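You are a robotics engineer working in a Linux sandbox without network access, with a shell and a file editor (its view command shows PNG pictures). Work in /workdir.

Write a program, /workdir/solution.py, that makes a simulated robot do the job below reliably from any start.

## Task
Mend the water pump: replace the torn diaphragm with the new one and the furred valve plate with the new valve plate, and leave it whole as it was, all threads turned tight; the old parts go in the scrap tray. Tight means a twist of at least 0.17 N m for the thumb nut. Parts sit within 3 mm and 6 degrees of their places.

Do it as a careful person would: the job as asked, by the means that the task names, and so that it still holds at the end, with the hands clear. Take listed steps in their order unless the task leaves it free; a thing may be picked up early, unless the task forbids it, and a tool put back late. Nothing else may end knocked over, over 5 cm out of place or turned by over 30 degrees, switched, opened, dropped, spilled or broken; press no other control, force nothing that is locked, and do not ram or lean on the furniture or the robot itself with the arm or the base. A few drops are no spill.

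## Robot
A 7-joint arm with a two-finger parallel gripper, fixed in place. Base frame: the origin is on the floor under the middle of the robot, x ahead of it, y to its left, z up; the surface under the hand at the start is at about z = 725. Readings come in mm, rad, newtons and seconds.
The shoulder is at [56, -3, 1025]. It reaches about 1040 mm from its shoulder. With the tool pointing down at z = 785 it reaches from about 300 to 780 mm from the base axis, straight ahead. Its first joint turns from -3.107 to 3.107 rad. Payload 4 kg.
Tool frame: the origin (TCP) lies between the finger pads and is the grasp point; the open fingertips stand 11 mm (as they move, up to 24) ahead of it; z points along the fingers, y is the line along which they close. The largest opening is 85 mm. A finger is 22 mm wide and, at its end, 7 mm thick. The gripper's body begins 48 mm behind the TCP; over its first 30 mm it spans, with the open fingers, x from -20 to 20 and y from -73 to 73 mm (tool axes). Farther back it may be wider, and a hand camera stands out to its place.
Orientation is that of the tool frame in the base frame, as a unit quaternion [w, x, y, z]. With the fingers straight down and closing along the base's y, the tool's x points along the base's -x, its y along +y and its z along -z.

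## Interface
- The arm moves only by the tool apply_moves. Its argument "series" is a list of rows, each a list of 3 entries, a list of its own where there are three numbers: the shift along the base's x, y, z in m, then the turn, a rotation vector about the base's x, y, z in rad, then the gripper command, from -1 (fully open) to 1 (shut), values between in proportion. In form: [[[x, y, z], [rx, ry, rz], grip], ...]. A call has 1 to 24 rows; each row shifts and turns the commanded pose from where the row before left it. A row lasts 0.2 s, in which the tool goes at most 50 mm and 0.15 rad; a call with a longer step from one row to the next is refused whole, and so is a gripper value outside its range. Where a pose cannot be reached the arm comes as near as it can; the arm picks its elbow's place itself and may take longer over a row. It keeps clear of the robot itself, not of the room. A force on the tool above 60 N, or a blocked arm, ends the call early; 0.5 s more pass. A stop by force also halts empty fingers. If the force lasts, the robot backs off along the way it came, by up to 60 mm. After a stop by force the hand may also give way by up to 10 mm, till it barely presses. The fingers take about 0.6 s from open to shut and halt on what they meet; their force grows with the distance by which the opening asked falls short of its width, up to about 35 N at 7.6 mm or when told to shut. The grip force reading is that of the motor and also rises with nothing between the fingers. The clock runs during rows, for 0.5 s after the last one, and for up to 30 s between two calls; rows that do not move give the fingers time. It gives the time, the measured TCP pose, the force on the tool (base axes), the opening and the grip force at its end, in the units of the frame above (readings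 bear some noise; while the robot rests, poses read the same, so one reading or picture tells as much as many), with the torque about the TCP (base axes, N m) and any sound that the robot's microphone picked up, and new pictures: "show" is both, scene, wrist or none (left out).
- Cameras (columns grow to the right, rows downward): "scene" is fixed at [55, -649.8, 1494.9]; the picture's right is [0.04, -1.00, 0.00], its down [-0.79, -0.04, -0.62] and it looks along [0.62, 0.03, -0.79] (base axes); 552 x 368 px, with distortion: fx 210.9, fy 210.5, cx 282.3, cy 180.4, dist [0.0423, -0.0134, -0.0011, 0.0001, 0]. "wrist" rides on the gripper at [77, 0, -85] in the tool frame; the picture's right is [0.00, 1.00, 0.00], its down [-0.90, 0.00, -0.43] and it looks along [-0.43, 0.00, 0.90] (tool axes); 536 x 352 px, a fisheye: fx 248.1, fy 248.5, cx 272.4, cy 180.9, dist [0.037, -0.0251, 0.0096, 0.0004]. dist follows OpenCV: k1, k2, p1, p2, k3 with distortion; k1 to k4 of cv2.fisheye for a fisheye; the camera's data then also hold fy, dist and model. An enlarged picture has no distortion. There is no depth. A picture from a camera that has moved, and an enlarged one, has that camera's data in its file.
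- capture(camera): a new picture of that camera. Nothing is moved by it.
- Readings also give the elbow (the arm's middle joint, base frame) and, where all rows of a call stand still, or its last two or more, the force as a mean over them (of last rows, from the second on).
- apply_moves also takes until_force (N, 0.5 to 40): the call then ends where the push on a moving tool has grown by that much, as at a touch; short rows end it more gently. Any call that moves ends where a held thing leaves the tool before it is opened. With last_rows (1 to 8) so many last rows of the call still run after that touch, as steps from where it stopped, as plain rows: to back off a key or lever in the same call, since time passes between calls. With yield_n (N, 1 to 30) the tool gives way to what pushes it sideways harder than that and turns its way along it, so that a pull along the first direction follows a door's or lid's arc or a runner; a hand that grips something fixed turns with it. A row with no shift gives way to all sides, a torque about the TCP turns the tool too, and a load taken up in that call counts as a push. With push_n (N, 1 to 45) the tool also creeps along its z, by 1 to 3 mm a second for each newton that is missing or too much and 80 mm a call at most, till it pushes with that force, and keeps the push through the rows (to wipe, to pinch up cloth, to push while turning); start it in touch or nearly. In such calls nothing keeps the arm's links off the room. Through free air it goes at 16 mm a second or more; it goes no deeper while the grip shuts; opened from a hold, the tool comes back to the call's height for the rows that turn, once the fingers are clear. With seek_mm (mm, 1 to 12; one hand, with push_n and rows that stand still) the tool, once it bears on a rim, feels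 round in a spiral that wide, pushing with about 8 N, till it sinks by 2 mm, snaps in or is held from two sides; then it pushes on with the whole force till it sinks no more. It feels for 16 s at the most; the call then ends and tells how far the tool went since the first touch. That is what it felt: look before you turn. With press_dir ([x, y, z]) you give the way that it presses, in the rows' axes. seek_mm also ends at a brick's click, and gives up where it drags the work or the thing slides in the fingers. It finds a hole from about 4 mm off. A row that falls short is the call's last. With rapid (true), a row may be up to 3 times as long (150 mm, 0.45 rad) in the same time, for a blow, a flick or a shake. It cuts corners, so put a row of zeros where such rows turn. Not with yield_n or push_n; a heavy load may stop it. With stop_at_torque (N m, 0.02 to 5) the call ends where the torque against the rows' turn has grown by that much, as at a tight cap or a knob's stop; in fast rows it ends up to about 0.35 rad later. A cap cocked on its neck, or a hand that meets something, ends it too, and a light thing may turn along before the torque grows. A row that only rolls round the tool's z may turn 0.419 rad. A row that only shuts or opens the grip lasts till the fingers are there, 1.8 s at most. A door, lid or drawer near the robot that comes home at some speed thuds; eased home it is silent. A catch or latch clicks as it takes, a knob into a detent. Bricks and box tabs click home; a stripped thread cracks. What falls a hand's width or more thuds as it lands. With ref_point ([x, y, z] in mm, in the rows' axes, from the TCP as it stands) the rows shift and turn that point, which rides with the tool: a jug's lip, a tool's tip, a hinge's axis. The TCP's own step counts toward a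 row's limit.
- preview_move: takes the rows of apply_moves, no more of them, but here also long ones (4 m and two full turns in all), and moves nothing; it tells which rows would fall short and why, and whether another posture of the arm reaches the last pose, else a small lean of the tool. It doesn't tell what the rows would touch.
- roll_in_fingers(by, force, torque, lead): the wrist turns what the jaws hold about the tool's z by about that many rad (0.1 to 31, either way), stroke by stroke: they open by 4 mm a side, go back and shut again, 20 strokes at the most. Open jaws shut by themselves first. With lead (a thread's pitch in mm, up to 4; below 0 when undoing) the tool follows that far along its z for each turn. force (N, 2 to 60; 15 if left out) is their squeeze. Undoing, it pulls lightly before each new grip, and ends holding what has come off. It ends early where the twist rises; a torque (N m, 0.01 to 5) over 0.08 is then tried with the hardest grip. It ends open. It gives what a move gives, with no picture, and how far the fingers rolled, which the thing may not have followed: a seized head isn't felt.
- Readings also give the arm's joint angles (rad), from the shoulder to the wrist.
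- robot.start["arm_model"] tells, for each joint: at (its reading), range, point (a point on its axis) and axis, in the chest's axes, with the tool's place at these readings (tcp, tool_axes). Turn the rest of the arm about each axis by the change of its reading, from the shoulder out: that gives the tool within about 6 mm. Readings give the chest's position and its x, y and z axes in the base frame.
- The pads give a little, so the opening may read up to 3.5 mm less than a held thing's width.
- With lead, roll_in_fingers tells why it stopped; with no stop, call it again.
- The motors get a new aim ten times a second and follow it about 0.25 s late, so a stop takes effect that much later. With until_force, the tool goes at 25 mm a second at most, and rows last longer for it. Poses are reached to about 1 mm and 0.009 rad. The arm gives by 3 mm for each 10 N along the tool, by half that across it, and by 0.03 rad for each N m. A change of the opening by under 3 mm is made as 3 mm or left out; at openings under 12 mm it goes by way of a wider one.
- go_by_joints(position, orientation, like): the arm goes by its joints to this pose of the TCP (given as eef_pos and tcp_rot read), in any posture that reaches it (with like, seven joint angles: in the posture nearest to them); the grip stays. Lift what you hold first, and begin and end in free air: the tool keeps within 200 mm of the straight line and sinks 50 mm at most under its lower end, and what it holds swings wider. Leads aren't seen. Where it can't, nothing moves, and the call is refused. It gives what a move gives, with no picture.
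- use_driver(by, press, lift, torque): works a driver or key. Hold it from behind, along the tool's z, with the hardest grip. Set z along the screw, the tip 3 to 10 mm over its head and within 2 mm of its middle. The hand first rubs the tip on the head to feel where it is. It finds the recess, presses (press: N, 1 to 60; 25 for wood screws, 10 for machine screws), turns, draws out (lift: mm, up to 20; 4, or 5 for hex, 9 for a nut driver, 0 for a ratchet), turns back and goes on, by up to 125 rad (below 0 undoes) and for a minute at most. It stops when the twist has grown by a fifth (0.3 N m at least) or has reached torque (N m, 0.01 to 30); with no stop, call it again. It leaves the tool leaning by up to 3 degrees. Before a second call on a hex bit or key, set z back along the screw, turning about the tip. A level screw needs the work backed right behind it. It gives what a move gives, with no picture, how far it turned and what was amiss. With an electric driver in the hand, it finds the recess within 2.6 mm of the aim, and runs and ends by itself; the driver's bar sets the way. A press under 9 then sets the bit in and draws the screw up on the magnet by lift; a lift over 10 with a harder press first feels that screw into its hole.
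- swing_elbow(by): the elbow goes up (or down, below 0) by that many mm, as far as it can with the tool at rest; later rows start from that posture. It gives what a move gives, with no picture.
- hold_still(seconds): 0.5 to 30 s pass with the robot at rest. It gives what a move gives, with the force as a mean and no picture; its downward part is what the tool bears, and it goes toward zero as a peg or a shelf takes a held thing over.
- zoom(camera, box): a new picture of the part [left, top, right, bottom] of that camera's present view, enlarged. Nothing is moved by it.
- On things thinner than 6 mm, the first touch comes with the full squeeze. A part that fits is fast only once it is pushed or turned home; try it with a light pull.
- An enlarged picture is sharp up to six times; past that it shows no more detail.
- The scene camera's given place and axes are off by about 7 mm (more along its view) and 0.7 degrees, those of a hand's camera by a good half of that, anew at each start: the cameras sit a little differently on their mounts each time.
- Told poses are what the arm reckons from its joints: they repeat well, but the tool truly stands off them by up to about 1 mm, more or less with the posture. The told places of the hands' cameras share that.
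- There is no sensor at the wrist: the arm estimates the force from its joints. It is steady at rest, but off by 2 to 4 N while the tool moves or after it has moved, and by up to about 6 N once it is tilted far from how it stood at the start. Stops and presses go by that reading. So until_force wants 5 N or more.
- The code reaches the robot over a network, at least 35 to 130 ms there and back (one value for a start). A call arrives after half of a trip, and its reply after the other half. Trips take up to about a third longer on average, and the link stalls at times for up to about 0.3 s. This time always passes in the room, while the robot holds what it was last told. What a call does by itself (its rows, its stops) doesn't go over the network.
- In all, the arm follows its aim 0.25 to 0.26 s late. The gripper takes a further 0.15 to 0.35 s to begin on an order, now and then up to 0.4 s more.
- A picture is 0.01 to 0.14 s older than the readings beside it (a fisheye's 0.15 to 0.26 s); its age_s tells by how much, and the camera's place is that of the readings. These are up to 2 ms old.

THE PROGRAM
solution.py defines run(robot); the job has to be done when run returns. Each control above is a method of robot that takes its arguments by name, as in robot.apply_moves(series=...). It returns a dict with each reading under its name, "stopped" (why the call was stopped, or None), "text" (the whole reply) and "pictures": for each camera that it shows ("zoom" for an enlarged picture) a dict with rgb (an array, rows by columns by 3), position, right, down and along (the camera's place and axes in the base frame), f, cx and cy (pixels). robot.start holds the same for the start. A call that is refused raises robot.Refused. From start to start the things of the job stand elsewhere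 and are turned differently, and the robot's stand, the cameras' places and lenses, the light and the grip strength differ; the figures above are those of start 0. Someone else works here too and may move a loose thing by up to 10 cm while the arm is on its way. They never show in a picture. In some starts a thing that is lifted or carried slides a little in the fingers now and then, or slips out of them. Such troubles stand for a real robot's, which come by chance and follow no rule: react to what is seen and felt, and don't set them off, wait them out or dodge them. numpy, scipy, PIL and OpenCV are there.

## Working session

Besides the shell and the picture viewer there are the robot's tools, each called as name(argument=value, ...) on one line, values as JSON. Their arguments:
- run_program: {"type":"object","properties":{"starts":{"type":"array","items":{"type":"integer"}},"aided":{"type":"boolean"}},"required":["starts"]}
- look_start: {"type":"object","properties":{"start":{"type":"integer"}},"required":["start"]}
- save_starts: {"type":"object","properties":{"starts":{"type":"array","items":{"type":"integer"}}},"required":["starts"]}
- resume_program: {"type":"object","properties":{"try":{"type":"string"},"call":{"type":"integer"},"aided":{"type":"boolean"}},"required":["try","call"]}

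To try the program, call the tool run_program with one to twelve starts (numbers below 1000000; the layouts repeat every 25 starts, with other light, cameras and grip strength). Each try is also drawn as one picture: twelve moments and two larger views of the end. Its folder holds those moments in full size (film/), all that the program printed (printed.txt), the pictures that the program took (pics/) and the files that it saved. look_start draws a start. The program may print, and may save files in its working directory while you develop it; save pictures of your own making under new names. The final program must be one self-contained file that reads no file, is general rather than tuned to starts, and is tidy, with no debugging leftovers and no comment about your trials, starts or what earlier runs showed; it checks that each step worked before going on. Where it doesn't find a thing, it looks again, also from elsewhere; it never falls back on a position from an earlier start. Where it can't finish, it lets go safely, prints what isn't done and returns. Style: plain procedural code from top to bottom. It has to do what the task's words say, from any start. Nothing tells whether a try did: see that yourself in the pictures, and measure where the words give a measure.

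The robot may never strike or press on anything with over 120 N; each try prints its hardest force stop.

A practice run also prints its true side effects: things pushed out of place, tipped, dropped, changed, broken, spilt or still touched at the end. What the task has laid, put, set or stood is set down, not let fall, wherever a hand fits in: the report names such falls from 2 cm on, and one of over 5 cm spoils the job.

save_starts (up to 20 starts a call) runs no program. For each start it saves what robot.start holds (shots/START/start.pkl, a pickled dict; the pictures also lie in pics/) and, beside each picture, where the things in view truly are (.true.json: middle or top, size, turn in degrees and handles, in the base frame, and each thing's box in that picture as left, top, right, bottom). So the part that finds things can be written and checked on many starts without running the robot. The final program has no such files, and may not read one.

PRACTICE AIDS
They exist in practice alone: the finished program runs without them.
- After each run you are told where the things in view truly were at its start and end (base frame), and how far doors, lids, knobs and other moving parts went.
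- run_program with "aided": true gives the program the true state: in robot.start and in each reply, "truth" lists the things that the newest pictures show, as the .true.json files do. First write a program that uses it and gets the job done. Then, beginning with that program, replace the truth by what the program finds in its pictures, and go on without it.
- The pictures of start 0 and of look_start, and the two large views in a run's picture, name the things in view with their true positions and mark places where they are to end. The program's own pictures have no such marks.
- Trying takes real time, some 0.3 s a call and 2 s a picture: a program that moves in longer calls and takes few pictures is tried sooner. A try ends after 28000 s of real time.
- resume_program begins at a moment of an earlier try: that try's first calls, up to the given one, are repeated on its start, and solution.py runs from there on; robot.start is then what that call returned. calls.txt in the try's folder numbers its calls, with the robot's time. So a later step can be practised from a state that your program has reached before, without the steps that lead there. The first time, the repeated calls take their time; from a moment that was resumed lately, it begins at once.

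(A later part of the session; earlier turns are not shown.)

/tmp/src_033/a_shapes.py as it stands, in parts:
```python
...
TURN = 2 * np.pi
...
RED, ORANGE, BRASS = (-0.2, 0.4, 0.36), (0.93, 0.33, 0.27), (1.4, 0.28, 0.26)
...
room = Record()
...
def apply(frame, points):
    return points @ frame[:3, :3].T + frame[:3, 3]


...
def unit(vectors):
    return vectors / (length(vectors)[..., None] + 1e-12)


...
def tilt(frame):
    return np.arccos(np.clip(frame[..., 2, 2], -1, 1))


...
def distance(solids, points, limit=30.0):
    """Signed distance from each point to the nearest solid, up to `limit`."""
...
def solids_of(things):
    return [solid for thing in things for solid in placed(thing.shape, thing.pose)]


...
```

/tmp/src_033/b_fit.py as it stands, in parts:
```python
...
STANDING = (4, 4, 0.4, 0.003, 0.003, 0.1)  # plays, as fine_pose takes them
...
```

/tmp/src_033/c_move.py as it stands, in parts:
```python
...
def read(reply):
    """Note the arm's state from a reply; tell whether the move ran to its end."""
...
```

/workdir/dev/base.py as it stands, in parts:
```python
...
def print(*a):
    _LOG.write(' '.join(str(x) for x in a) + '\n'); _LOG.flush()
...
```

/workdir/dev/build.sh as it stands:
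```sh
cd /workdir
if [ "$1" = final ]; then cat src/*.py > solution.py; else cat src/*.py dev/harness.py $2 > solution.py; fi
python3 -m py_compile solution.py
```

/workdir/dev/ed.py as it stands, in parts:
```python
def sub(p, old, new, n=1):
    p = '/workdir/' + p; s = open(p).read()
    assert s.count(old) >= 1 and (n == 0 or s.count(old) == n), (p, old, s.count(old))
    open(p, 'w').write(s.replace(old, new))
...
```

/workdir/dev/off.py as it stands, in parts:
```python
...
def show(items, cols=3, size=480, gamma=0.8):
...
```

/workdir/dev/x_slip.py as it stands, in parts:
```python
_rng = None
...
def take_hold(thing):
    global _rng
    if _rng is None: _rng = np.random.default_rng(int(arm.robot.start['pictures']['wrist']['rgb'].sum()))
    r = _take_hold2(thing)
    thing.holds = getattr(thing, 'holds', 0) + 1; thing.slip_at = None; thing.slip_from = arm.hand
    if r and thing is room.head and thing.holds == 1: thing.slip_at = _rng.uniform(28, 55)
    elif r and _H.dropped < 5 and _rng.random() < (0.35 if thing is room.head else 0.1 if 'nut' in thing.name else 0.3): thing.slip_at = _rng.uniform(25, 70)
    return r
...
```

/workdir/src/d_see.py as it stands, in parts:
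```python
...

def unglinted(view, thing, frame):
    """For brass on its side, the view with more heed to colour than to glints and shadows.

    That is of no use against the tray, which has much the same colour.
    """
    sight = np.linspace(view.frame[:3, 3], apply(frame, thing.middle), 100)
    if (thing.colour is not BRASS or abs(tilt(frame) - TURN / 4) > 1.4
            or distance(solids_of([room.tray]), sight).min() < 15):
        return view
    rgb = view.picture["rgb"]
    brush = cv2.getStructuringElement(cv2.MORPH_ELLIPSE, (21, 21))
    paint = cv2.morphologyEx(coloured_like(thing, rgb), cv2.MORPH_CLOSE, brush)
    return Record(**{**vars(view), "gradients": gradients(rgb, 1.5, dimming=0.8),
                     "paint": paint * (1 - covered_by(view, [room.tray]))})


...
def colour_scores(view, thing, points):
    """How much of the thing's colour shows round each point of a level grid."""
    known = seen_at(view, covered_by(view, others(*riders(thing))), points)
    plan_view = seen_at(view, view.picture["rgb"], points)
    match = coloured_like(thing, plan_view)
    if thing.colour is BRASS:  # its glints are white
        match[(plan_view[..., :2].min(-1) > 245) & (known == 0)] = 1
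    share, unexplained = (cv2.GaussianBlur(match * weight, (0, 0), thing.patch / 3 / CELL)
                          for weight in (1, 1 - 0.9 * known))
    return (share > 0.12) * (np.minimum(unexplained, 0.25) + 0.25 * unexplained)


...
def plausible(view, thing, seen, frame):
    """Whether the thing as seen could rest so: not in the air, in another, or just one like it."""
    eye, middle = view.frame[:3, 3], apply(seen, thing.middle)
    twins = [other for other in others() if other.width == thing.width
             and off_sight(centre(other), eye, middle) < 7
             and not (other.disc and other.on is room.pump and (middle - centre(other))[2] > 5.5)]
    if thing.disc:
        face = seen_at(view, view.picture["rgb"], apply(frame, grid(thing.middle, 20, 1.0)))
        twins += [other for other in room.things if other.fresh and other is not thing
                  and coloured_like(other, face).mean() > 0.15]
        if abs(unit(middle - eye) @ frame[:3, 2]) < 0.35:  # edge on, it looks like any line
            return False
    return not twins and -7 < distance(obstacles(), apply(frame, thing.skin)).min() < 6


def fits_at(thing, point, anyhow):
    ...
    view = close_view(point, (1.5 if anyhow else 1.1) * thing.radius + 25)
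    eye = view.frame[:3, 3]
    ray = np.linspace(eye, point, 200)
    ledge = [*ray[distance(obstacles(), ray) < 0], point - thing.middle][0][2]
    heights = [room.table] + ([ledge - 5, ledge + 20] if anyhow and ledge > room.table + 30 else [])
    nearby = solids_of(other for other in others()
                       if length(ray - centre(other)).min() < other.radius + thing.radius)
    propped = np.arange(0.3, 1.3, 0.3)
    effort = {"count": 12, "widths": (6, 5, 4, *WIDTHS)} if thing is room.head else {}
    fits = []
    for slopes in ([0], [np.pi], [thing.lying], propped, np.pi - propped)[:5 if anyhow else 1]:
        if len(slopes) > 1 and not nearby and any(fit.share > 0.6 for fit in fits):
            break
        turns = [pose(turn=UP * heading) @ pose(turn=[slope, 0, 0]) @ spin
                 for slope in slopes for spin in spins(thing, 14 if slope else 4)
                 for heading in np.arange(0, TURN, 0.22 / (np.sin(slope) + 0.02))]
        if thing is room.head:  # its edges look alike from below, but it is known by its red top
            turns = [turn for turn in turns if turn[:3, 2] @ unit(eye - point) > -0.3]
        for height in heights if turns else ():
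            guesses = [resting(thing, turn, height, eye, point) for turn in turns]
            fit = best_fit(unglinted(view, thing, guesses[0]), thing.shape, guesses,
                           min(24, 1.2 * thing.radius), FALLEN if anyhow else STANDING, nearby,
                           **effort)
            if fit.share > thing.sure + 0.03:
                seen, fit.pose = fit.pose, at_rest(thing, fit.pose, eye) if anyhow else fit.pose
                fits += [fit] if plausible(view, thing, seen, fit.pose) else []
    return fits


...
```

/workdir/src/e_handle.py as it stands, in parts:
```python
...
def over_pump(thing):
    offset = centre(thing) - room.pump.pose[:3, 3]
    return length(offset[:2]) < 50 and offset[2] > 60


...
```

View /workdir/pics/m.png

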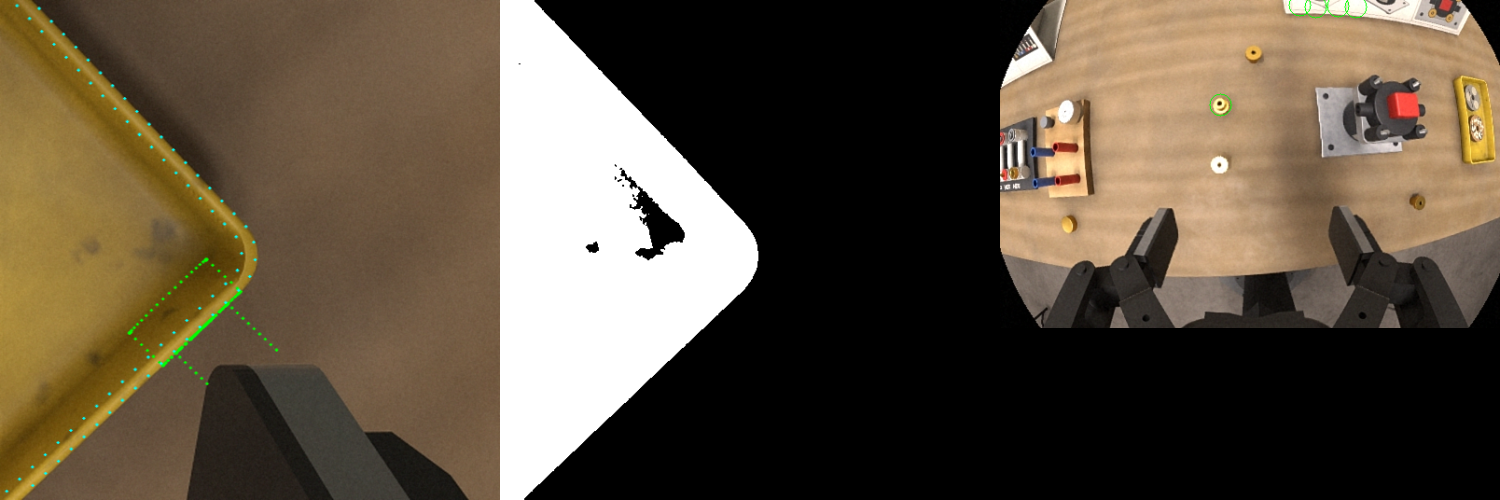

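```bash
cd /workdir && python3 - <<'EOF'
exec(open('dev/ed.py').read())
sub('src/d_see.py', '''def unglinted(view, thing, frame):
''', '''def against_tray(view, point):
    return distance(solids_of([room.tray]), np.linspace(view.frame[:3, 3], point, 100)).min() < 15


def unglinted(view, thing, frame):
''')
sub('src/d_see.py', '''    sight = np.linspace(view.frame[:3, 3], apply(frame, thing.middle), 100)
    if (thing.colour is not BRASS or abs(tilt(frame) - TURN / 4) > 1.4
            or distance(solids_of([room.tray]), sight).min() < 15):
''', '''    if (thing.colour is not BRASS or abs(tilt(frame) - TURN / 4) > 1.4
            or against_tray(view, apply(frame, thing.middle))):
''')
sub('src/d_see.py', '''        match[(plan_view[..., :2].min(-1) > 245) & (known == 0)] = 1
''', '''        match[(plan_view[..., :2].min(-1) > 245) & (known == 0) & (room.space > 0)] = 1
''')
sub('src/d_see.py', '''        if abs(unit(middle - eye) @ frame[:3, 2]) < 0.35:  # edge on, it looks like any line
            return False
''', '''    if (abs(unit(middle - eye) @ frame[:3, 2]) < 0.35  # edge on, a rim looks like any line
            and (thing.disc or (thing.colour is BRASS and against_tray(view, middle)))):
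        return False
''')
sub('src/d_see.py', '''    effort = {"count": 12, "widths": (6, 5, 4, *WIDTHS)} if thing is room.head else {}
''', '''    count, widths, spare = (12, (6, 5, 4, *WIDTHS), 0.15) if thing is room.head else (3, WIDTHS, 0.03)
''')
sub('src/d_see.py', '''FALLEN if anyhow else STANDING, nearby,
                           **effort)
            if fit.share > thing.sure + 0.03:
''', '''FALLEN if anyhow else STANDING, nearby,
                           count, widths)
            if fit.share > thing.sure + spare:
''')
sub('src/d_see.py', '''    count, widths, spare = (12, (6, 5, 4, *WIDTHS), 0.15) if thing is room.head else (3, WIDTHS, 0.03)
''', '''    count, widths, enough = 3, WIDTHS, thing.sure + 0.03
    if thing is room.head:  # being large, it lies farther off the nearest guess
        count, widths, enough = 12, (6, 5, 4, *WIDTHS), thing.sure + 0.15
''')
sub('src/d_see.py', 'if fit.share > thing.sure + spare:', 'if fit.share > enough:')
EOF
sed -i '/^v = fitview(\[x for x in X if x.call == 457\]/,$d' dev/t33.py; python3 dev/t33.py; awk 'length > 100' src/*.py
python3 - <<'EOF'
import glob, re, numpy as np
for f in sorted(glob.glob('/workdir/runs/0[12]*/log.txt') + glob.glob('/workdir/runs/03*/log.txt')):
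    L = open(f).read().split('\n'); last = None
    for i, l in enumerate(L):
        m = re.search(r'take_hold (\D+?) = True.*hand\[([^\]]*)\]', l)
        if m: last = (m.group(1), np.array(m.group(2).split(), float))
        if 'left the tool' in l and last:
            for k in L[i:i + 5]:
                m = re.search(r'RAISED.*hand\[([^\]]*)\]', k)
                if m:
                    d = np.array(m.group(1).split(), float) - last[1]
                    print(f.split('/')[-2][:3] + '/' + f.split('start')[1][:-8], last[0].split()[0], int(last[1][2]), f'xy{np.hypot(*d[:2]):.0f} z{d[2]:.0f}', end=' | '); break
EOF
```

```text
[array([ 391.3, -380.7,  737.4]), array([  82.6, -467.2,  737.4]), array([ 454.1, -459.6,  737.4]), array([ 382.3, -299. ,  737.5])]
[array([ 440.59, -366.01,  737.5 ]), array([ 463.09, -591.01,  737.5 ]), array([ 413.09, -643.51,  737.5 ]), array([ 440.59, -608.51,  737.5 ]), array([ 390.59, -671.01,  737.5 ])]
0.25 0.15 0.40 0.34 0.27 439 []
0.33 0.14 0.24 0.37 0.36 443 []
0.07 0.21 0.48 0.45 0.66 457 []
0.18 0.25 0.50 0.29 0.18 458 []
0.09 0.17 0.47 0.48 0.16 460 []
012/56 thumb 761 xy1 z140 | 013/85 thumb 753 xy1 z20 | 013/85 pump 863 xy239 z52 | 019/100 thumb 761 xy0 z152 | 019/102 thumb 761 xy1 z146 | 019/109 thumb 890 xy156 z-112 | 019/110 thumb 760 xy0 z152 | 020/100 thumb 891 xy190 z-35 | 020/100 thumb 761 xy0 z148 | 020/183 thumb 891 xy245 z-34 | 020/183 new 745 xy1 z129 | 020/56 new 745 xy1 z128 | 021/151 thumb 891 xy54 z12 | 021/153 pump 781 xy1 z140 | 021/159 thumb 891 xy265 z-10 | 021/159 thumb 760 xy1 z118 | 022/151 pump 794 xy173 z7 | 022/151 pump 781 xy0 z138 | 022/151 thumb 752 xy1 z101 | 022/154 thumb 891 xy141 z24 | 022/175 thumb 890 xy156 z13 | 022/182 thumb 755 xy25 z31 | 026/225 thumb 760 xy0 z123 | 026/229 thumb 891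 xy152 z11 | 026/229 thumb 890 xy2 z46 | 026/229 furred 837 xy123 z50 | 026/229 thumb 760 xy1 z110 | 026/229 thumb 752 xy0 z166 | 026/229 thumb 756 xy0 z103 | 026/235 pump 863 xy164 z60 | 026/235 thumb 761 xy1 z165 | 026/235 thumb 761 xy1 z115 | 027/253 thumb 891 xy0 z13 | 027/256 thumb 892 xy236 z24 | 027/256 pump 865 xy289 z-40 | 027/257 thumb 891 xy221 z24 | 027/257 thumb 752 xy32 z26 | 027/259 thumb 761 xy0 z138 | 033/413 thumb 750 xy1 z26 | 033/413 thumb 747 xy26 z30 | 033/413 thumb 891 xy236 z12 | 033/413 thumb 760 xy1 z138 | 
```

```bash
cd /workdir && python3 - <<'EOF'
s = open('dev/x_slip.py').read()
s = s[:s.index("    if r and thing is room.head and thing.holds == 1")] + '''    if r and _H.dropped < 5 and thing.holds < 4 and _rng.random() < (0.4 if thing is room.head else 0.08 if 'nut' in thing.name else 0.15 if thing.fresh else 0.6 / thing.holds):
        thing.slip_at = _rng.uniform(25, 75) if over_pump(thing) else _rng.uniform(25, 130)
    return r
'''
open('dev/x_slip.py', 'w').write(s)
EOF
sh dev/build.sh dev dev/x_slip.py
```

```text
(no output)
```

run_program(starts=[4,13,50,54,14,16,18,20,22,57], aided=true)

```text
start 4: the program ran to its end; ended at 1501 s after 591 calls; force stops 0; side effects: none; picture: runs/034_start4/film.png
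truly, at the start (base frame, mm): new diaphragm middle [158.0, -595.0, 730.0], turned -156.0 degrees; new valve plate middle [249.0, -692.0, 731.0], turned 113.0 degrees; pump head middle [258.0, -499.0, 832.0], turned -135.0 degrees; thumb nut middle [258.0, -456.0, 852.0], turned -135.0 degrees; thumb nut middle [301.0, -499.0, 852.0], turned -135.0 degrees; thumb nut middle [216.0, -499.0, 852.0], turned -135.0 degrees; thumb nut middle [258.0, -541.0, 852.0], turned -135.0 degrees; scrap top [46.0, -711.0, 729.0], turned -135.0 degrees; red pipe middle [568.0, -112.0, 763.0], turned -135.0 degrees; red pipe middle [606.0, -151.0, 763.0], turned -135.0 degrees; pressure gauge middle [650.0, -194.0, 753.0], turned -135.0 degrees; blue pipe middle [614.0, -66.0, 763.0], turned -135.0 degrees; blue pipe middle [653.0, -104.0, 763.0], turned -135.0 degrees; parts board middle [629.0, -127.0, 735.0], turned -135.0 degrees; end stop middle [692.0, -144.0, 750.0], turned -135.0 degrees; brass inlet cap middle [544.0, -14.0, 732.0], turned -135.0 degrees
truly, at the end (base frame, mm): pump head middle [259.0, -496.0, 832.0], turned -137.0 degrees; thumb nut middle [261.0, -454.0, 852.0], turned -25.0 degrees; thumb nut middle [302.0, -498.0, 852.0], turned 22.0 degrees; thumb nut middle [217.0, -495.0, 852.0], turned -16.0 degrees; thumb nut middle [257.0, -539.0, 852.0], turned -56.0 degrees; torn diaphragm middle [81.0, -747.0, 734.0], turned -165.0 degrees; furred valve plate middle [35.0, -699.0, 735.0], turned 53.0 degrees; scrap top [46.0, -711.0, 729.0], turned -135.0 degrees; pump motor middle [259.0, -496.0, 788.0], turned -137.0 degrees
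The pump is mended.

start 13: the program ran to its end; ended at 1772 s after 738 calls; force stops 0; side effects: none; picture: runs/034_start13/film.png
truly, at the start (base frame, mm): new diaphragm middle [196.0, -688.0, 730.0], turned 35.0 degrees; new valve plate middle [132.0, -612.0, 731.0], turned -174.0 degrees; pump head middle [258.0, -499.0, 832.0], turned -135.0 degrees; thumb nut middle [258.0, -456.0, 852.0], turned -135.0 degrees; thumb nut middle [301.0, -499.0, 852.0], turned -135.0 degrees; thumb nut middle [216.0, -499.0, 852.0], turned -135.0 degrees; thumb nut middle [258.0, -541.0, 852.0], turned -135.0 degrees; scrap top [46.0, -711.0, 729.0], turned -135.0 degrees; pump motor middle [258.0, -499.0, 788.0], turned -135.0 degrees
truly, at the end (base frame, mm): pump head middle [258.0, -497.0, 832.0], turned -135.0 degrees; thumb nut middle [258.0, -455.0, 852.0], turned 102.0 degrees; thumb nut middle [300.0, -497.0, 852.0], turned 127.0 degrees; thumb nut middle [215.0, -498.0, 852.0], turned -94.0 degrees; thumb nut middle [258.0, -540.0, 852.0], turned -40.0 degrees; torn diaphragm middle [81.0, -746.0, 734.0], turned -60.0 degrees; furred valve plate middle [33.0, -699.0, 735.0], turned -165.0 degrees; scrap top [46.0, -711.0, 729.0], turned -135.0 degrees; pump motor middle [258.0, -498.0, 788.0], turned -135.0 degrees
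The pump is mended.

start 50: the program ran to its end; ended at 1859 s after 659 calls; force stops 0; side effects: none; picture: runs/034_start50/film.png
truly, at the start (base frame, mm): new diaphragm middle [389.0, -599.0, 730.0], turned -156.0 degrees; new valve plate middle [450.0, -671.0, 731.0], turned -175.0 degrees; pump head middle [470.0, -499.0, 832.0], turned -135.0 degrees; thumb nut middle [470.0, -456.0, 852.0], turned -135.0 degrees; thumb nut middle [513.0, -499.0, 852.0], turned -135.0 degrees; thumb nut middle [428.0, -499.0, 852.0], turned -135.0 degrees; thumb nut middle [470.0, -541.0, 852.0], turned -135.0 degrees; scrap top [258.0, -711.0, 729.0], turned -135.0 degrees; pump motor middle [470.0, -499.0, 788.0], turned -135.0 degrees
truly, at the end (base frame, mm): pump head middle [470.0, -498.0, 832.0], turned -135.0 degrees; thumb nut middle [470.0, -456.0, 852.0], turned -54.0 degrees; thumb nut middle [512.0, -498.0, 852.0], turned -8.0 degrees; thumb nut middle [427.0, -498.0, 852.0], turned -54.0 degrees; thumb nut middle [470.0, -540.0, 852.0], turned 18.0 degrees; torn diaphragm middle [271.0, -723.0, 734.0], turned -82.0 degrees; furred valve plate middle [224.0, -677.0, 735.0], turned -48.0 degrees; scrap top [258.0, -711.0, 729.0], turned -135.0 degrees; pump motor middle [470.0, -498.0, 788.0], turned -135.0 degrees
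The pump is mended.

start 54: the program ran to its end; ended at 1516 s after 613 calls; force stops 0; side effects: none; picture: runs/034_start54/film.png
truly, at the start (base frame, mm): new diaphragm middle [158.0, -595.0, 730.0], turned -156.0 degrees; new valve plate middle [249.0, -692.0, 731.0], turned 113.0 degrees; pump head middle [258.0, -499.0, 832.0], turned -135.0 degrees; thumb nut middle [258.0, -456.0, 852.0], turned -135.0 degrees; thumb nut middle [301.0, -499.0, 852.0], turned -135.0 degrees; thumb nut middle [216.0, -499.0, 852.0], turned -135.0 degrees; thumb nut middle [258.0, -541.0, 852.0], turned -135.0 degrees; scrap top [46.0, -711.0, 729.0], turned -135.0 degrees; pump motor middle [258.0, -499.0, 788.0], turned -135.0 degrees
truly, at the end (base frame, mm): pump head middle [257.0, -497.0, 832.0], turned -137.0 degrees; thumb nut middle [258.0, -455.0, 852.0], turned -49.0 degrees; thumb nut middle [299.0, -499.0, 852.0], turned 20.0 degrees; thumb nut middle [214.0, -496.0, 852.0], turned -6.0 degrees; thumb nut middle [255.0, -540.0, 852.0], turned -50.0 degrees; torn diaphragm middle [82.0, -746.0, 734.0], turned -60.0 degrees; furred valve plate middle [35.0, -699.0, 735.0], turned -165.0 degrees; scrap top [46.0, -711.0, 729.0], turned -135.0 degrees; pump motor middle [257.0, -498.0, 788.0], turned -137.0 degrees
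The pump is mended.

start 14: the program ran to its end; ended at 1734 s after 692 calls; force stops 0; side effects: none; picture: runs/034_start14/film.png
truly, at the start (base frame, mm): new diaphragm middle [96.0, -534.0, 730.0], turned 17.0 degrees; new valve plate middle [220.0, -597.0, 731.0], turned -11.0 degrees; pump head middle [293.0, -463.0, 832.0], turned -135.0 degrees; thumb nut middle [293.0, -421.0, 852.0], turned -135.0 degrees; thumb nut middle [336.0, -463.0, 852.0], turned -135.0 degrees; thumb nut middle [251.0, -463.0, 852.0], turned -135.0 degrees; thumb nut middle [293.0, -506.0, 852.0], turned -135.0 degrees; scrap top [81.0, -675.0, 729.0], turned -135.0 degrees; pump motor middle [293.0, -463.0, 788.0], turned -135.0 degrees
truly, at the end (base frame, mm): pump head middle [294.0, -462.0, 832.0], turned -136.0 degrees; thumb nut middle [294.0, -419.0, 852.0], turned 54.0 degrees; thumb nut middle [336.0, -462.0, 852.0], turned 10.0 degrees; thumb nut middle [251.0, -461.0, 852.0], turned -25.0 degrees; thumb nut middle [293.0, -504.0, 852.0], turned 95.0 degrees; torn diaphragm middle [118.0, -710.0, 734.0], turned -135.0 degrees; furred valve plate middle [70.0, -665.0, 735.0], turned -165.0 degrees; scrap top [81.0, -676.0, 729.0], turned -135.0 degrees; pump motor middle [293.0, -461.0, 788.0], turned -136.0 degrees
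The pump is mended.

start 16: the program ran to its end; ended at 1734 s after 694 calls; force stops 0; side effects: none; picture: runs/034_start16/film.png
truly, at the start (base frame, mm): new diaphragm middle [112.0, -468.0, 730.0], turned 31.0 degrees; new valve plate middle [254.0, -584.0, 731.0], turned 137.0 degrees; pump head middle [258.0, -428.0, 832.0], turned -135.0 degrees; thumb nut middle [258.0, -385.0, 852.0], turned -135.0 degrees; thumb nut middle [301.0, -428.0, 852.0], turned -135.0 degrees; thumb nut middle [216.0, -428.0, 852.0], turned -135.0 degrees; thumb nut middle [258.0, -470.0, 852.0], turned -135.0 degrees; scrap top [46.0, -640.0, 729.0], turned -135.0 degrees; pump motor middle [258.0, -428.0, 788.0], turned -135.0 degrees
truly, at the end (base frame, mm): pump head middle [260.0, -429.0, 832.0], turned -137.0 degrees; thumb nut middle [262.0, -386.0, 852.0], turned -41.0 degrees; thumb nut middle [302.0, -430.0, 852.0], turned -49.0 degrees; thumb nut middle [217.0, -426.0, 852.0], turned 20.0 degrees; thumb nut middle [258.0, -471.0, 852.0], turned 4.0 degrees; torn diaphragm middle [11.0, -606.0, 734.0], turned -45.0 degrees; furred valve plate middle [58.0, -654.0, 735.0], turned 165.0 degrees; scrap top [46.0, -640.0, 729.0], turned -135.0 degrees; pump motor middle [260.0, -428.0, 788.0], turned -138.0 degrees
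The pump is mended.

start 18: the program ran to its end; ended at 1497 s after 385 calls; force stops 0; side effects: none; picture: runs/034_start18/film.png
truly, at the start (base frame, mm): new diaphragm middle [277.0, -641.0, 730.0], turned 13.0 degrees; new valve plate middle [134.0, -501.0, 731.0], turned 11.0 degrees; pump head middle [329.0, -499.0, 832.0], turned -135.0 degrees; thumb nut middle [329.0, -456.0, 852.0], turned -135.0 degrees; thumb nut middle [371.0, -499.0, 852.0], turned -135.0 degrees; thumb nut middle [286.0, -499.0, 852.0], turned -135.0 degrees; thumb nut middle [329.0, -541.0, 852.0], turned -135.0 degrees; scrap top [117.0, -711.0, 729.0], turned -135.0 degrees; pump motor middle [329.0, -499.0, 788.0], turned -135.0 degrees; scrap tray middle [117.0, -711.0, 739.0], turned -135.0 degrees
truly, at the end (base frame, mm): new diaphragm middle [277.0, -641.0, 730.0], turned 13.0 degrees; new valve plate middle [134.0, -501.0, 731.0], turned 11.0 degrees; pump head middle [420.0, -528.0, 750.0], turned -3.0 degrees; thumb nut middle [458.0, -376.0, 737.0], turned 31.0 degrees; thumb nut middle [371.0, -311.0, 737.0], turned -8.0 degrees; thumb nut middle [454.0, -294.0, 737.0], turned 59.0 degrees; thumb nut middle [536.0, -453.0, 737.0], turned 4.0 degrees; furred valve plate middle [329.0, -499.0, 823.0], turned -135.0 degrees; scrap top [117.0, -711.0, 729.0], turned -135.0 degrees; pump motor middle [329.0, -499.0, 788.0], turned -135.0 degrees; leaflet middle [520.0, -762.0, 858.0], turned -135.0 degrees; scrap tray middle [117.0, -711.0, 739.0], turned -135.0 degrees
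Stopped: the pump head is nowhere to be seen. Not done: take off the thumb nuts and the pump head; lay the old valve plate and diaphragm in the scrap tray; fit the new diaphragm and valve plate; put the pump head back; put the thumb nuts back and turn them tight; see that the old parts still lie in the scrap tray and that the pump is whole.

start 20: the program ran to its end; ended at 2465 s after 819 calls; force stops 0; side effects: none; picture: runs/034_start20/film.png
truly, at the start (base frame, mm): new diaphragm middle [213.0, -703.0, 730.0], turned 163.0 degrees; new valve plate middle [78.0, -586.0, 731.0], turned -41.0 degrees; pump head middle [329.0, -569.0, 832.0], turned -135.0 degrees; thumb nut middle [329.0, -527.0, 852.0], turned -135.0 degrees; thumb nut middle [371.0, -569.0, 852.0], turned -135.0 degrees; thumb nut middle [286.0, -569.0, 852.0], turned -135.0 degrees; thumb nut middle [329.0, -612.0, 852.0], turned -135.0 degrees; scrap top [117.0, -781.0, 729.0], turned -135.0 degrees; pump motor middle [329.0, -569.0, 788.0], turned -135.0 degrees
truly, at the end (base frame, mm): pump head middle [330.0, -568.0, 832.0], turned -135.0 degrees; thumb nut middle [329.0, -526.0, 852.0], turned -38.0 degrees; thumb nut middle [372.0, -568.0, 852.0], turned -20.0 degrees; thumb nut middle [287.0, -568.0, 852.0], turned -153.0 degrees; thumb nut middle [329.0, -611.0, 852.0], turned 47.0 degrees; torn diaphragm middle [129.0, -794.0, 734.0], turned 180.0 degrees; furred valve plate middle [83.0, -746.0, 735.0], turned 73.0 degrees; scrap top [117.0, -781.0, 729.0], turned -135.0 degrees; pump motor middle [329.0, -568.0, 788.0], turned -135.0 degrees; leaflet middle [472.0, -776.0, 858.0], turned -142.0 degrees
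The pump is mended.

start 22: the program ran to its end; ended at 1368 s after 282 calls; force stops 0; side effects: none; picture: runs/034_start22/film.png
truly, at the start (base frame, mm): new diaphragm middle [342.0, -667.0, 730.0], turned 172.0 degrees; new valve plate middle [145.0, -568.0, 731.0], turned 137.0 degrees; pump head middle [293.0, -534.0, 832.0], turned -135.0 degrees; thumb nut middle [293.0, -491.0, 852.0], turned -135.0 degrees; thumb nut middle [336.0, -534.0, 852.0], turned -135.0 degrees; thumb nut middle [251.0, -534.0, 852.0], turned -135.0 degrees; thumb nut middle [293.0, -576.0, 852.0], turned -135.0 degrees; scrap top [214.0, -763.0, 729.0], turned 131.0 degrees; pump motor middle [293.0, -534.0, 788.0], turned -135.0 degrees
truly, at the end (base frame, mm): new diaphragm middle [342.0, -667.0, 730.0], turned 172.0 degrees; new valve plate middle [145.0, -568.0, 731.0], turned 137.0 degrees; pump head middle [352.0, -544.0, 827.0], turned 143.0 degrees; thumb nut middle [418.0, -409.0, 737.0], turned 41.0 degrees; thumb nut middle [336.0, -344.0, 737.0], turned -2.0 degrees; thumb nut middle [130.0, -463.0, 737.0], turned -35.0 degrees; thumb nut middle [478.0, -496.0, 737.0], turned -9.0 degrees; torn diaphragm middle [294.0, -534.0, 812.0], turned -135.0 degrees; furred valve plate middle [294.0, -534.0, 823.0], turned -135.0 degrees; scrap top [214.0, -763.0, 729.0], turned 131.0 degrees; pump motor middle [293.0, -534.0, 788.0], turned -135.0 degrees; scrap tray middle [214.0, -763.0, 739.0], turned 131.0 degrees
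Stopped: the pump head is nowhere to be seen. Not done: take off the thumb nuts and the pump head; lay the old valve plate and diaphragm in the scrap tray; fit the new diaphragm and valve plate; put the pump head back; put the thumb nuts back and turn them tight; see that the old parts still lie in the scrap tray and that the pump is whole.

start 57: the program ran to its end; ended at 1440 s after 557 calls; force stops 0; side effects: none; picture: runs/034_start57/film.png
truly, at the start (base frame, mm): new diaphragm middle [286.0, -329.0, 730.0], turned 104.0 degrees; new valve plate middle [249.0, -522.0, 731.0], turned -60.0 degrees; pump head middle [400.0, -428.0, 832.0], turned -135.0 degrees; thumb nut middle [400.0, -385.0, 852.0], turned -135.0 degrees; thumb nut middle [442.0, -428.0, 852.0], turned -135.0 degrees; thumb nut middle [357.0, -428.0, 852.0], turned -135.0 degrees; thumb nut middle [400.0, -470.0, 852.0], turned -135.0 degrees; scrap top [187.0, -640.0, 729.0], turned -135.0 degrees
truly, at the end (base frame, mm): pump head middle [401.0, -427.0, 832.0], turned -136.0 degrees; thumb nut middle [401.0, -385.0, 852.0], turned 4.0 degrees; thumb nut middle [443.0, -428.0, 852.0], turned -42.0 degrees; thumb nut middle [358.0, -427.0, 852.0], turned -27.0 degrees; thumb nut middle [400.0, -469.0, 852.0], turned -50.0 degrees; torn diaphragm middle [153.0, -606.0, 734.0], turned -165.0 degrees; furred valve plate middle [200.0, -653.0, 735.0], turned -165.0 degrees; scrap top [187.0, -641.0, 729.0], turned -135.0 degrees; pump motor middle [401.0, -427.0, 788.0], turned -136.0 degrees
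The pump is mended.
```

```bash
cd /workdir && for s in 4 13 50 54 14 16 18 20 22 57; do echo "== $s: $(grep -E '!DROP|left the tool|< find .*True|!FORCE|!SHORT|!UNW' runs/034_start$s/log.txt | sed -E 's/^ *([0-9]+) #([0-9]+) +/#\2 /; s/!DROP (\w+).*/drop \1/; s/< find (\w+).*(truetilt[0-9]+).*/found \2;/; s/!STOP.*/slip/; s/(!SHORT|!UNWIND).*/\1/' | cut -c1-50 | tr '\n' ' ')"; done; for s in 18 22; do sed -n '/!DROP pump head/,$p' runs/034_start$s/log.txt | cut -c1-200 | grep -vE '> |< pick|< bring|plan' | tail -22; echo; done
```

```text
== 4: #243 drop furred #249 found truetilt180; #266 drop furred #272 found truetilt180; #379 drop pump #385 found truetilt0; 
== 13: #151 drop thumb #158 found truetilt180; #174 drop thumb #180 found truetilt180; #260 drop thumb #267 found truetilt75; #290 !FORCE [3.6, -4.9, 14.9] [79.9, -566.6, 756.6 #291 !FORCE [3.8, -5.0, 19.0] [79.8, -566.2, 756.4 #292 !FORCE [3.9, -3.2, 21.7] [79.6, -566.2, 756.2 #293 !FORCE [5.5, -2.6, 21.1] [81.3, -566.1, 755.4 #299 !UNWIND #376 drop torn #383 found truetilt0; #428 found truetilt0; #442 drop new #448 found truetilt0; #506 found truetilt75; #512 !UNWIND 
== 50: #237 drop furred #244 < find furred valve plate [ 442.8 -518.3  873 #276 drop torn #283 found truetilt0; #295 drop torn #302 found truetilt0; #319 drop torn #341 found truetilt90; #363 found truetilt180; #457 drop thumb #463 found truetilt0; 
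== 54: #262 drop torn #269 found truetilt0; #323 drop new #329 found truetilt0; #366 drop pump #372 found truetilt0; #384 drop pump #390 found truetilt0; 
== 14: #116 drop thumb #156 found truetilt180; #181 found truetilt75; #410 drop pump #416 found truetilt0; #426 drop pump #432 found truetilt0; #466 drop thumb #472 found truetilt75; 
== 16: #218 drop pump #225 found truetilt0; #259 drop furred #266 found truetilt0; #300 drop torn #307 found truetilt0; #341 drop new #347 found truetilt0; #414 drop pump #420 found truetilt0; #450 < find thumb nut [ 394.4 -312.5  737.5] True  #464 slip #471 found truetilt75; 
== 18: #223 drop pump #232 found truetilt108; #253 found truetilt108; #286 found truetilt0; #298 found truetilt90; #325 found truetilt90; #357 found truetilt90; 
== 20: #189 slip #196 < find thumb nut [ 161.2 -515.   755.9] True  #225 found truetilt75; #258 drop pump #265 found truetilt0; #279 drop pump #286 found truetilt0; #303 drop pump #312 found truetilt64; #313 !SHORT #361 found truetilt64; #362 !SHORT #425 drop furred #432 found truetilt170; #467 drop torn #474 found truetilt0; #613 slip #620 found truetilt180; 
== 22: #218 drop pump #225 found truetilt0; #236 drop pump #269 !UNWIND 
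== 57: #284 drop new #290 found truetilt0; #549 !UNWIND 
  1210 #355      - fits_at pump head [ 481.3 -561.2  748.9] True = [fit0.58 fit0.60]  q0.23@355 .58 .28 .60 114s
  1275 #357       - refresh pump head = True at[ 479.  -572.8  774.2] tilt90 err[-0.  -0.8  0.2] dyaw-0.5 truetilt90  q0.66@357 
  1275 #357      - shows_from_nearer pump head = True at[ 479.  -572.8  774.2] tilt90 err[-0.  -0.8  0.2] dyaw-0.5 truetilt90  q0.66@357 20s
  1275 #357     < find pump head [ 506.6 -534.3  774.3] True =  at[ 479.  -572.8  774.2] tilt90 err[-0.  -0.8  0.2] dyaw-0.5 truetilt90   542s
  1275 #357    < find_again pump head =  at[ 479.  -572.8  774.2] tilt90 err[-0.  -0.8  0.2] dyaw-0.5 truetilt90   542s
  1275 #357   < nudge pump head =  at[ 479.  -572.8  774.2] tilt90 err[-0.  -0.8  0.2] dyaw-0.5 truetilt90   555s
  1275 #357  < make_room pump head =  at[ 479.  -572.8  774.2] tilt90 err[-0.  -0.8  0.2] dyaw-0.5 truetilt90   560s
  1278 #359    - refresh pump head = True at[ 479.  -572.8  774.2] tilt90 err[ 0.  -0.8  0.2] dyaw-0.5 truetilt90  q0.66@359 
  1278 #359   - shows_from_nearer pump head = True at[ 479.  -572.8  774.2] tilt90 err[ 0.  -0.8  0.2] dyaw-0.5 truetilt90  q0.66@359 
  1298 #367      - fits_at pump head [ 479.  -572.8  748.7] True = []  q0.18@367 .21 .17 .54 82s
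  1331 #370      - fits_at pump head [ 479.  -572.8  748.7] True = []  q0.18@370 .24 .24 .52 83s
  1364 #373      - fits_at pump head [ 479.  -572.8  748.7] True = []  q0.18@373 .53 .23 .22 87s
  1398 #377      - fits_at pump head [ 479.  -572.8  748.7] True = []  q0.14@377 .21 .20 .24 70s
  1432 #380      - fits_at pump head [ 479.  -572.8  748.7] True = []  q0.19@380 .26 .39 .50 77s
  1465 #384      - fits_at pump head [ 479.  -572.8  748.7] True = []  q0.17@384 .23 .20 .53 78s
  1465 #384     < find RAISED Stuck('the pump head is nowhere to be seen') hand[ 337.4 -531.3  966. ] lean29 j7=0.97/1.00 w=85.2
  1465 #384    < find_again RAISED Stuck('the pump head is nowhere to be seen') hand[ 337.4 -531.3  966. ] lean29 j7=0.97/1.00 w=85.2
  1465 #384   < nudge RAISED Stuck('the pump head is nowhere to be seen') hand[ 337.4 -531.3  966. ] lean29 j7=0.97/1.00 w=85.2
  1465 #384  < make_room RAISED Stuck('the pump head is nowhere to be seen') hand[ 337.4 -531.3  966. ] lean29 j7=0.97/1.00 w=85.2
  1465 #384 < move RAISED Stuck('the pump head is nowhere to be seen') hand[ 337.4 -531.3  966. ] lean29 j7=0.97/1.00 w=85.2
  1497 #385 < withdraw =    18s
  1497 #385 END 4158s real

   914 #255    - fits_at pump head [ 330.8 -591.3  749.1] True = []  q0.17@255 .21 .22 .38 100s
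   914 #256    - fits_at pump head [ 305.8 -611.3  749.1] True = []  q0.19@256 .25 .28 .27 102s
   914 #257    - fits_at pump head [ 335.8 -623.8  749.1] True = []  q0.14@257 .23 .19 .24 103s
   914 #258    - fits_at pump head [ 350.8 -566.3  749.1] True = []  q0.15@258 .23 .28 .29 98s
   914 #259    - fits_at pump head [ 300.8 -578.8  749.1] True = []  q0.15@259 .16 .18 .21 .35 .29 .37 .35 .31 .43 .25 .28 242s
  1099 #262    - fits_at pump head [ 321.1 -517.9  864.7] True = []  q0.29@262 .24 .20 .38 .34 .36 .52 .24 .26 .38 .26 .24 222s
  1099 #263    - fits_at pump head [ 373.3 -543.8  749.1] True = []  q0.24@263 .25 .26 .31 81s
  1099 #264    - fits_at pump head [ 375.8 -511.3  749.1] True = []  q0.21@264 .31 .24 .31 90s
  1099 #265    - fits_at pump head [ 345.8 -526.3  749.1] True = []  q0.24@265 .38 .24 .32 66s
  1099 #266    - fits_at pump head [ 345.8 -561.3  749.1] True = []  q0.20@266 .31 .26 .21 58s
  1253 #269    - fits_at pump head [ 321.1 -517.9  864.7] True = []  q0.27@269 .23 .21 .29 .36 .34 .52 .29 .32 .38 .37 .27 145s
  1253 #269    !UNWIND hand[ 196.4 -296.2  964.5] lean29 j7=0.29/1.43 w=85.0
  1293 #274    - fits_at pump head [ 321.1 -517.9  864.7] True = [fit0.60 fit0.56 fit0.60]  q0.33@274 .24 .22 .50 .36 .36 .60 .24 .26 .56 .60 .56 136s
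  1327 #277     - refresh pump head = False at[ 333.1 -545.8  877.7] tilt132 err[-18.9  -1.8  50.7] dyaw15.7 truetilt65  q0.19@277 
  1332 #279     - refresh pump head = False at[ 333.1 -545.8  877.7] tilt132 err[-18.9  -1.8  50.7] dyaw15.7 truetilt65  q0.17@279 
  1336 #280    - shows_from_nearer pump head = False at[ 333.1 -545.8  877.7] tilt132 err[-18.9  -1.8  50.7] dyaw15.7 truetilt65  q0.19@277 q0.17@279 27s
  1336 #281    - fits_at pump head [ 428.3 -581.3  749.1] True = []  q0.22@281 .32 .43 .50 49s
  1336 #281   < find RAISED Stuck('the pump head is nowhere to be seen') hand[ 190.6 -457.7  963.8] lean28 j7=1.03/1.18 w=85.0
  1336 #281  < find_again RAISED Stuck('the pump head is nowhere to be seen') hand[ 190.6 -457.7  963.8] lean28 j7=1.03/1.18 w=85.0
  1336 #281 < move RAISED Stuck('the pump head is nowhere to be seen') hand[ 190.6 -457.7  963.8] lean28 j7=1.03/1.18 w=85.0
  1368 #282 < withdraw =    17s
  1368 #282 END 4707s real
```

```bash
cd /workdir && sed -n '/!DROP pump head/,$p' runs/034_start18/log.txt | cut -c1-190 | grep -E 'DROP|< find |plan|take_hold|lower|< release|> nudge|lift' | head -40; python3 - <<'EOF'
exec(open('/workdir/dev/off.py').read())
def near(run, c):
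    calls = [int(l.split()[0]) for l in open(f'/workdir/runs/{run}/calls.txt') if l.split()[-1] == 'zoom']
    return run, min(calls, key=lambda k: abs(k - c))
show([near('034_start18', c) for c in (232, 298, 357, 373)] + [near('034_start22', c) for c in (240, 262, 274)] + [near('034_start20', 312)], 4, 390)
EOF
```

```text
   598 #223   !DROP pump head at[ 357.  -480.8  890.2] tilt0 err[-169.    -9.8  118.2] dyaw35.4 truetilt108
   640 #232   < find pump head [ 357.  -480.8  890.2] True =  at[ 309.8 -477.   899.6] tilt90 err[-216.2   -6.   127.6] dyaw35.3 truetilt108   467s
   640 #232  - plan pump head slope0 NONE 0s
   651 #236   > nudge pump head
   745 #253     < find pump head [ 297.9 -487.6  899.5] True =  at[ 526.7 -471.3  772.4] tilt108 err[ 0.7 -0.3  0.4] dyaw1.0 truetilt108   572s
   825 #286    < find thumb nut [ 524.9 -458.3  737.2] True =  at[ 528.7 -454.1  737.2] tilt0 err[-0.3 -0.1 -0.8] dyaw0.0 truetilt0   133s
   830 #288   > nudge pump head
   886 #298     < find pump head [ 526.6 -471.3  772.4] True =  at[ 541.1 -495.3  774.2] tilt90 err[ 0.1 -0.3  0.2] dyaw-0.6 truetilt90   108s
   892 #303   > nudge pump head
  1076 #325     < find pump head [ 541.  -495.4  774.4] True =  at[ 506.7 -534.3  774.3] tilt90 err[-0.3 -0.3  0.3] dyaw0.3 truetilt90   478s
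  1080 #328   > nudge pump head
  1275 #357     < find pump head [ 506.6 -534.3  774.3] True =  at[ 479.  -572.8  774.2] tilt90 err[-0.  -0.8  0.2] dyaw-0.5 truetilt90   542s
  1278 #359   > nudge pump head
  1465 #384     < find RAISED Stuck('the pump head is nowhere to be seen') hand[ 337.4 -531.3  966. ] lean29 j7=0.97/1.00 w=85.2
```

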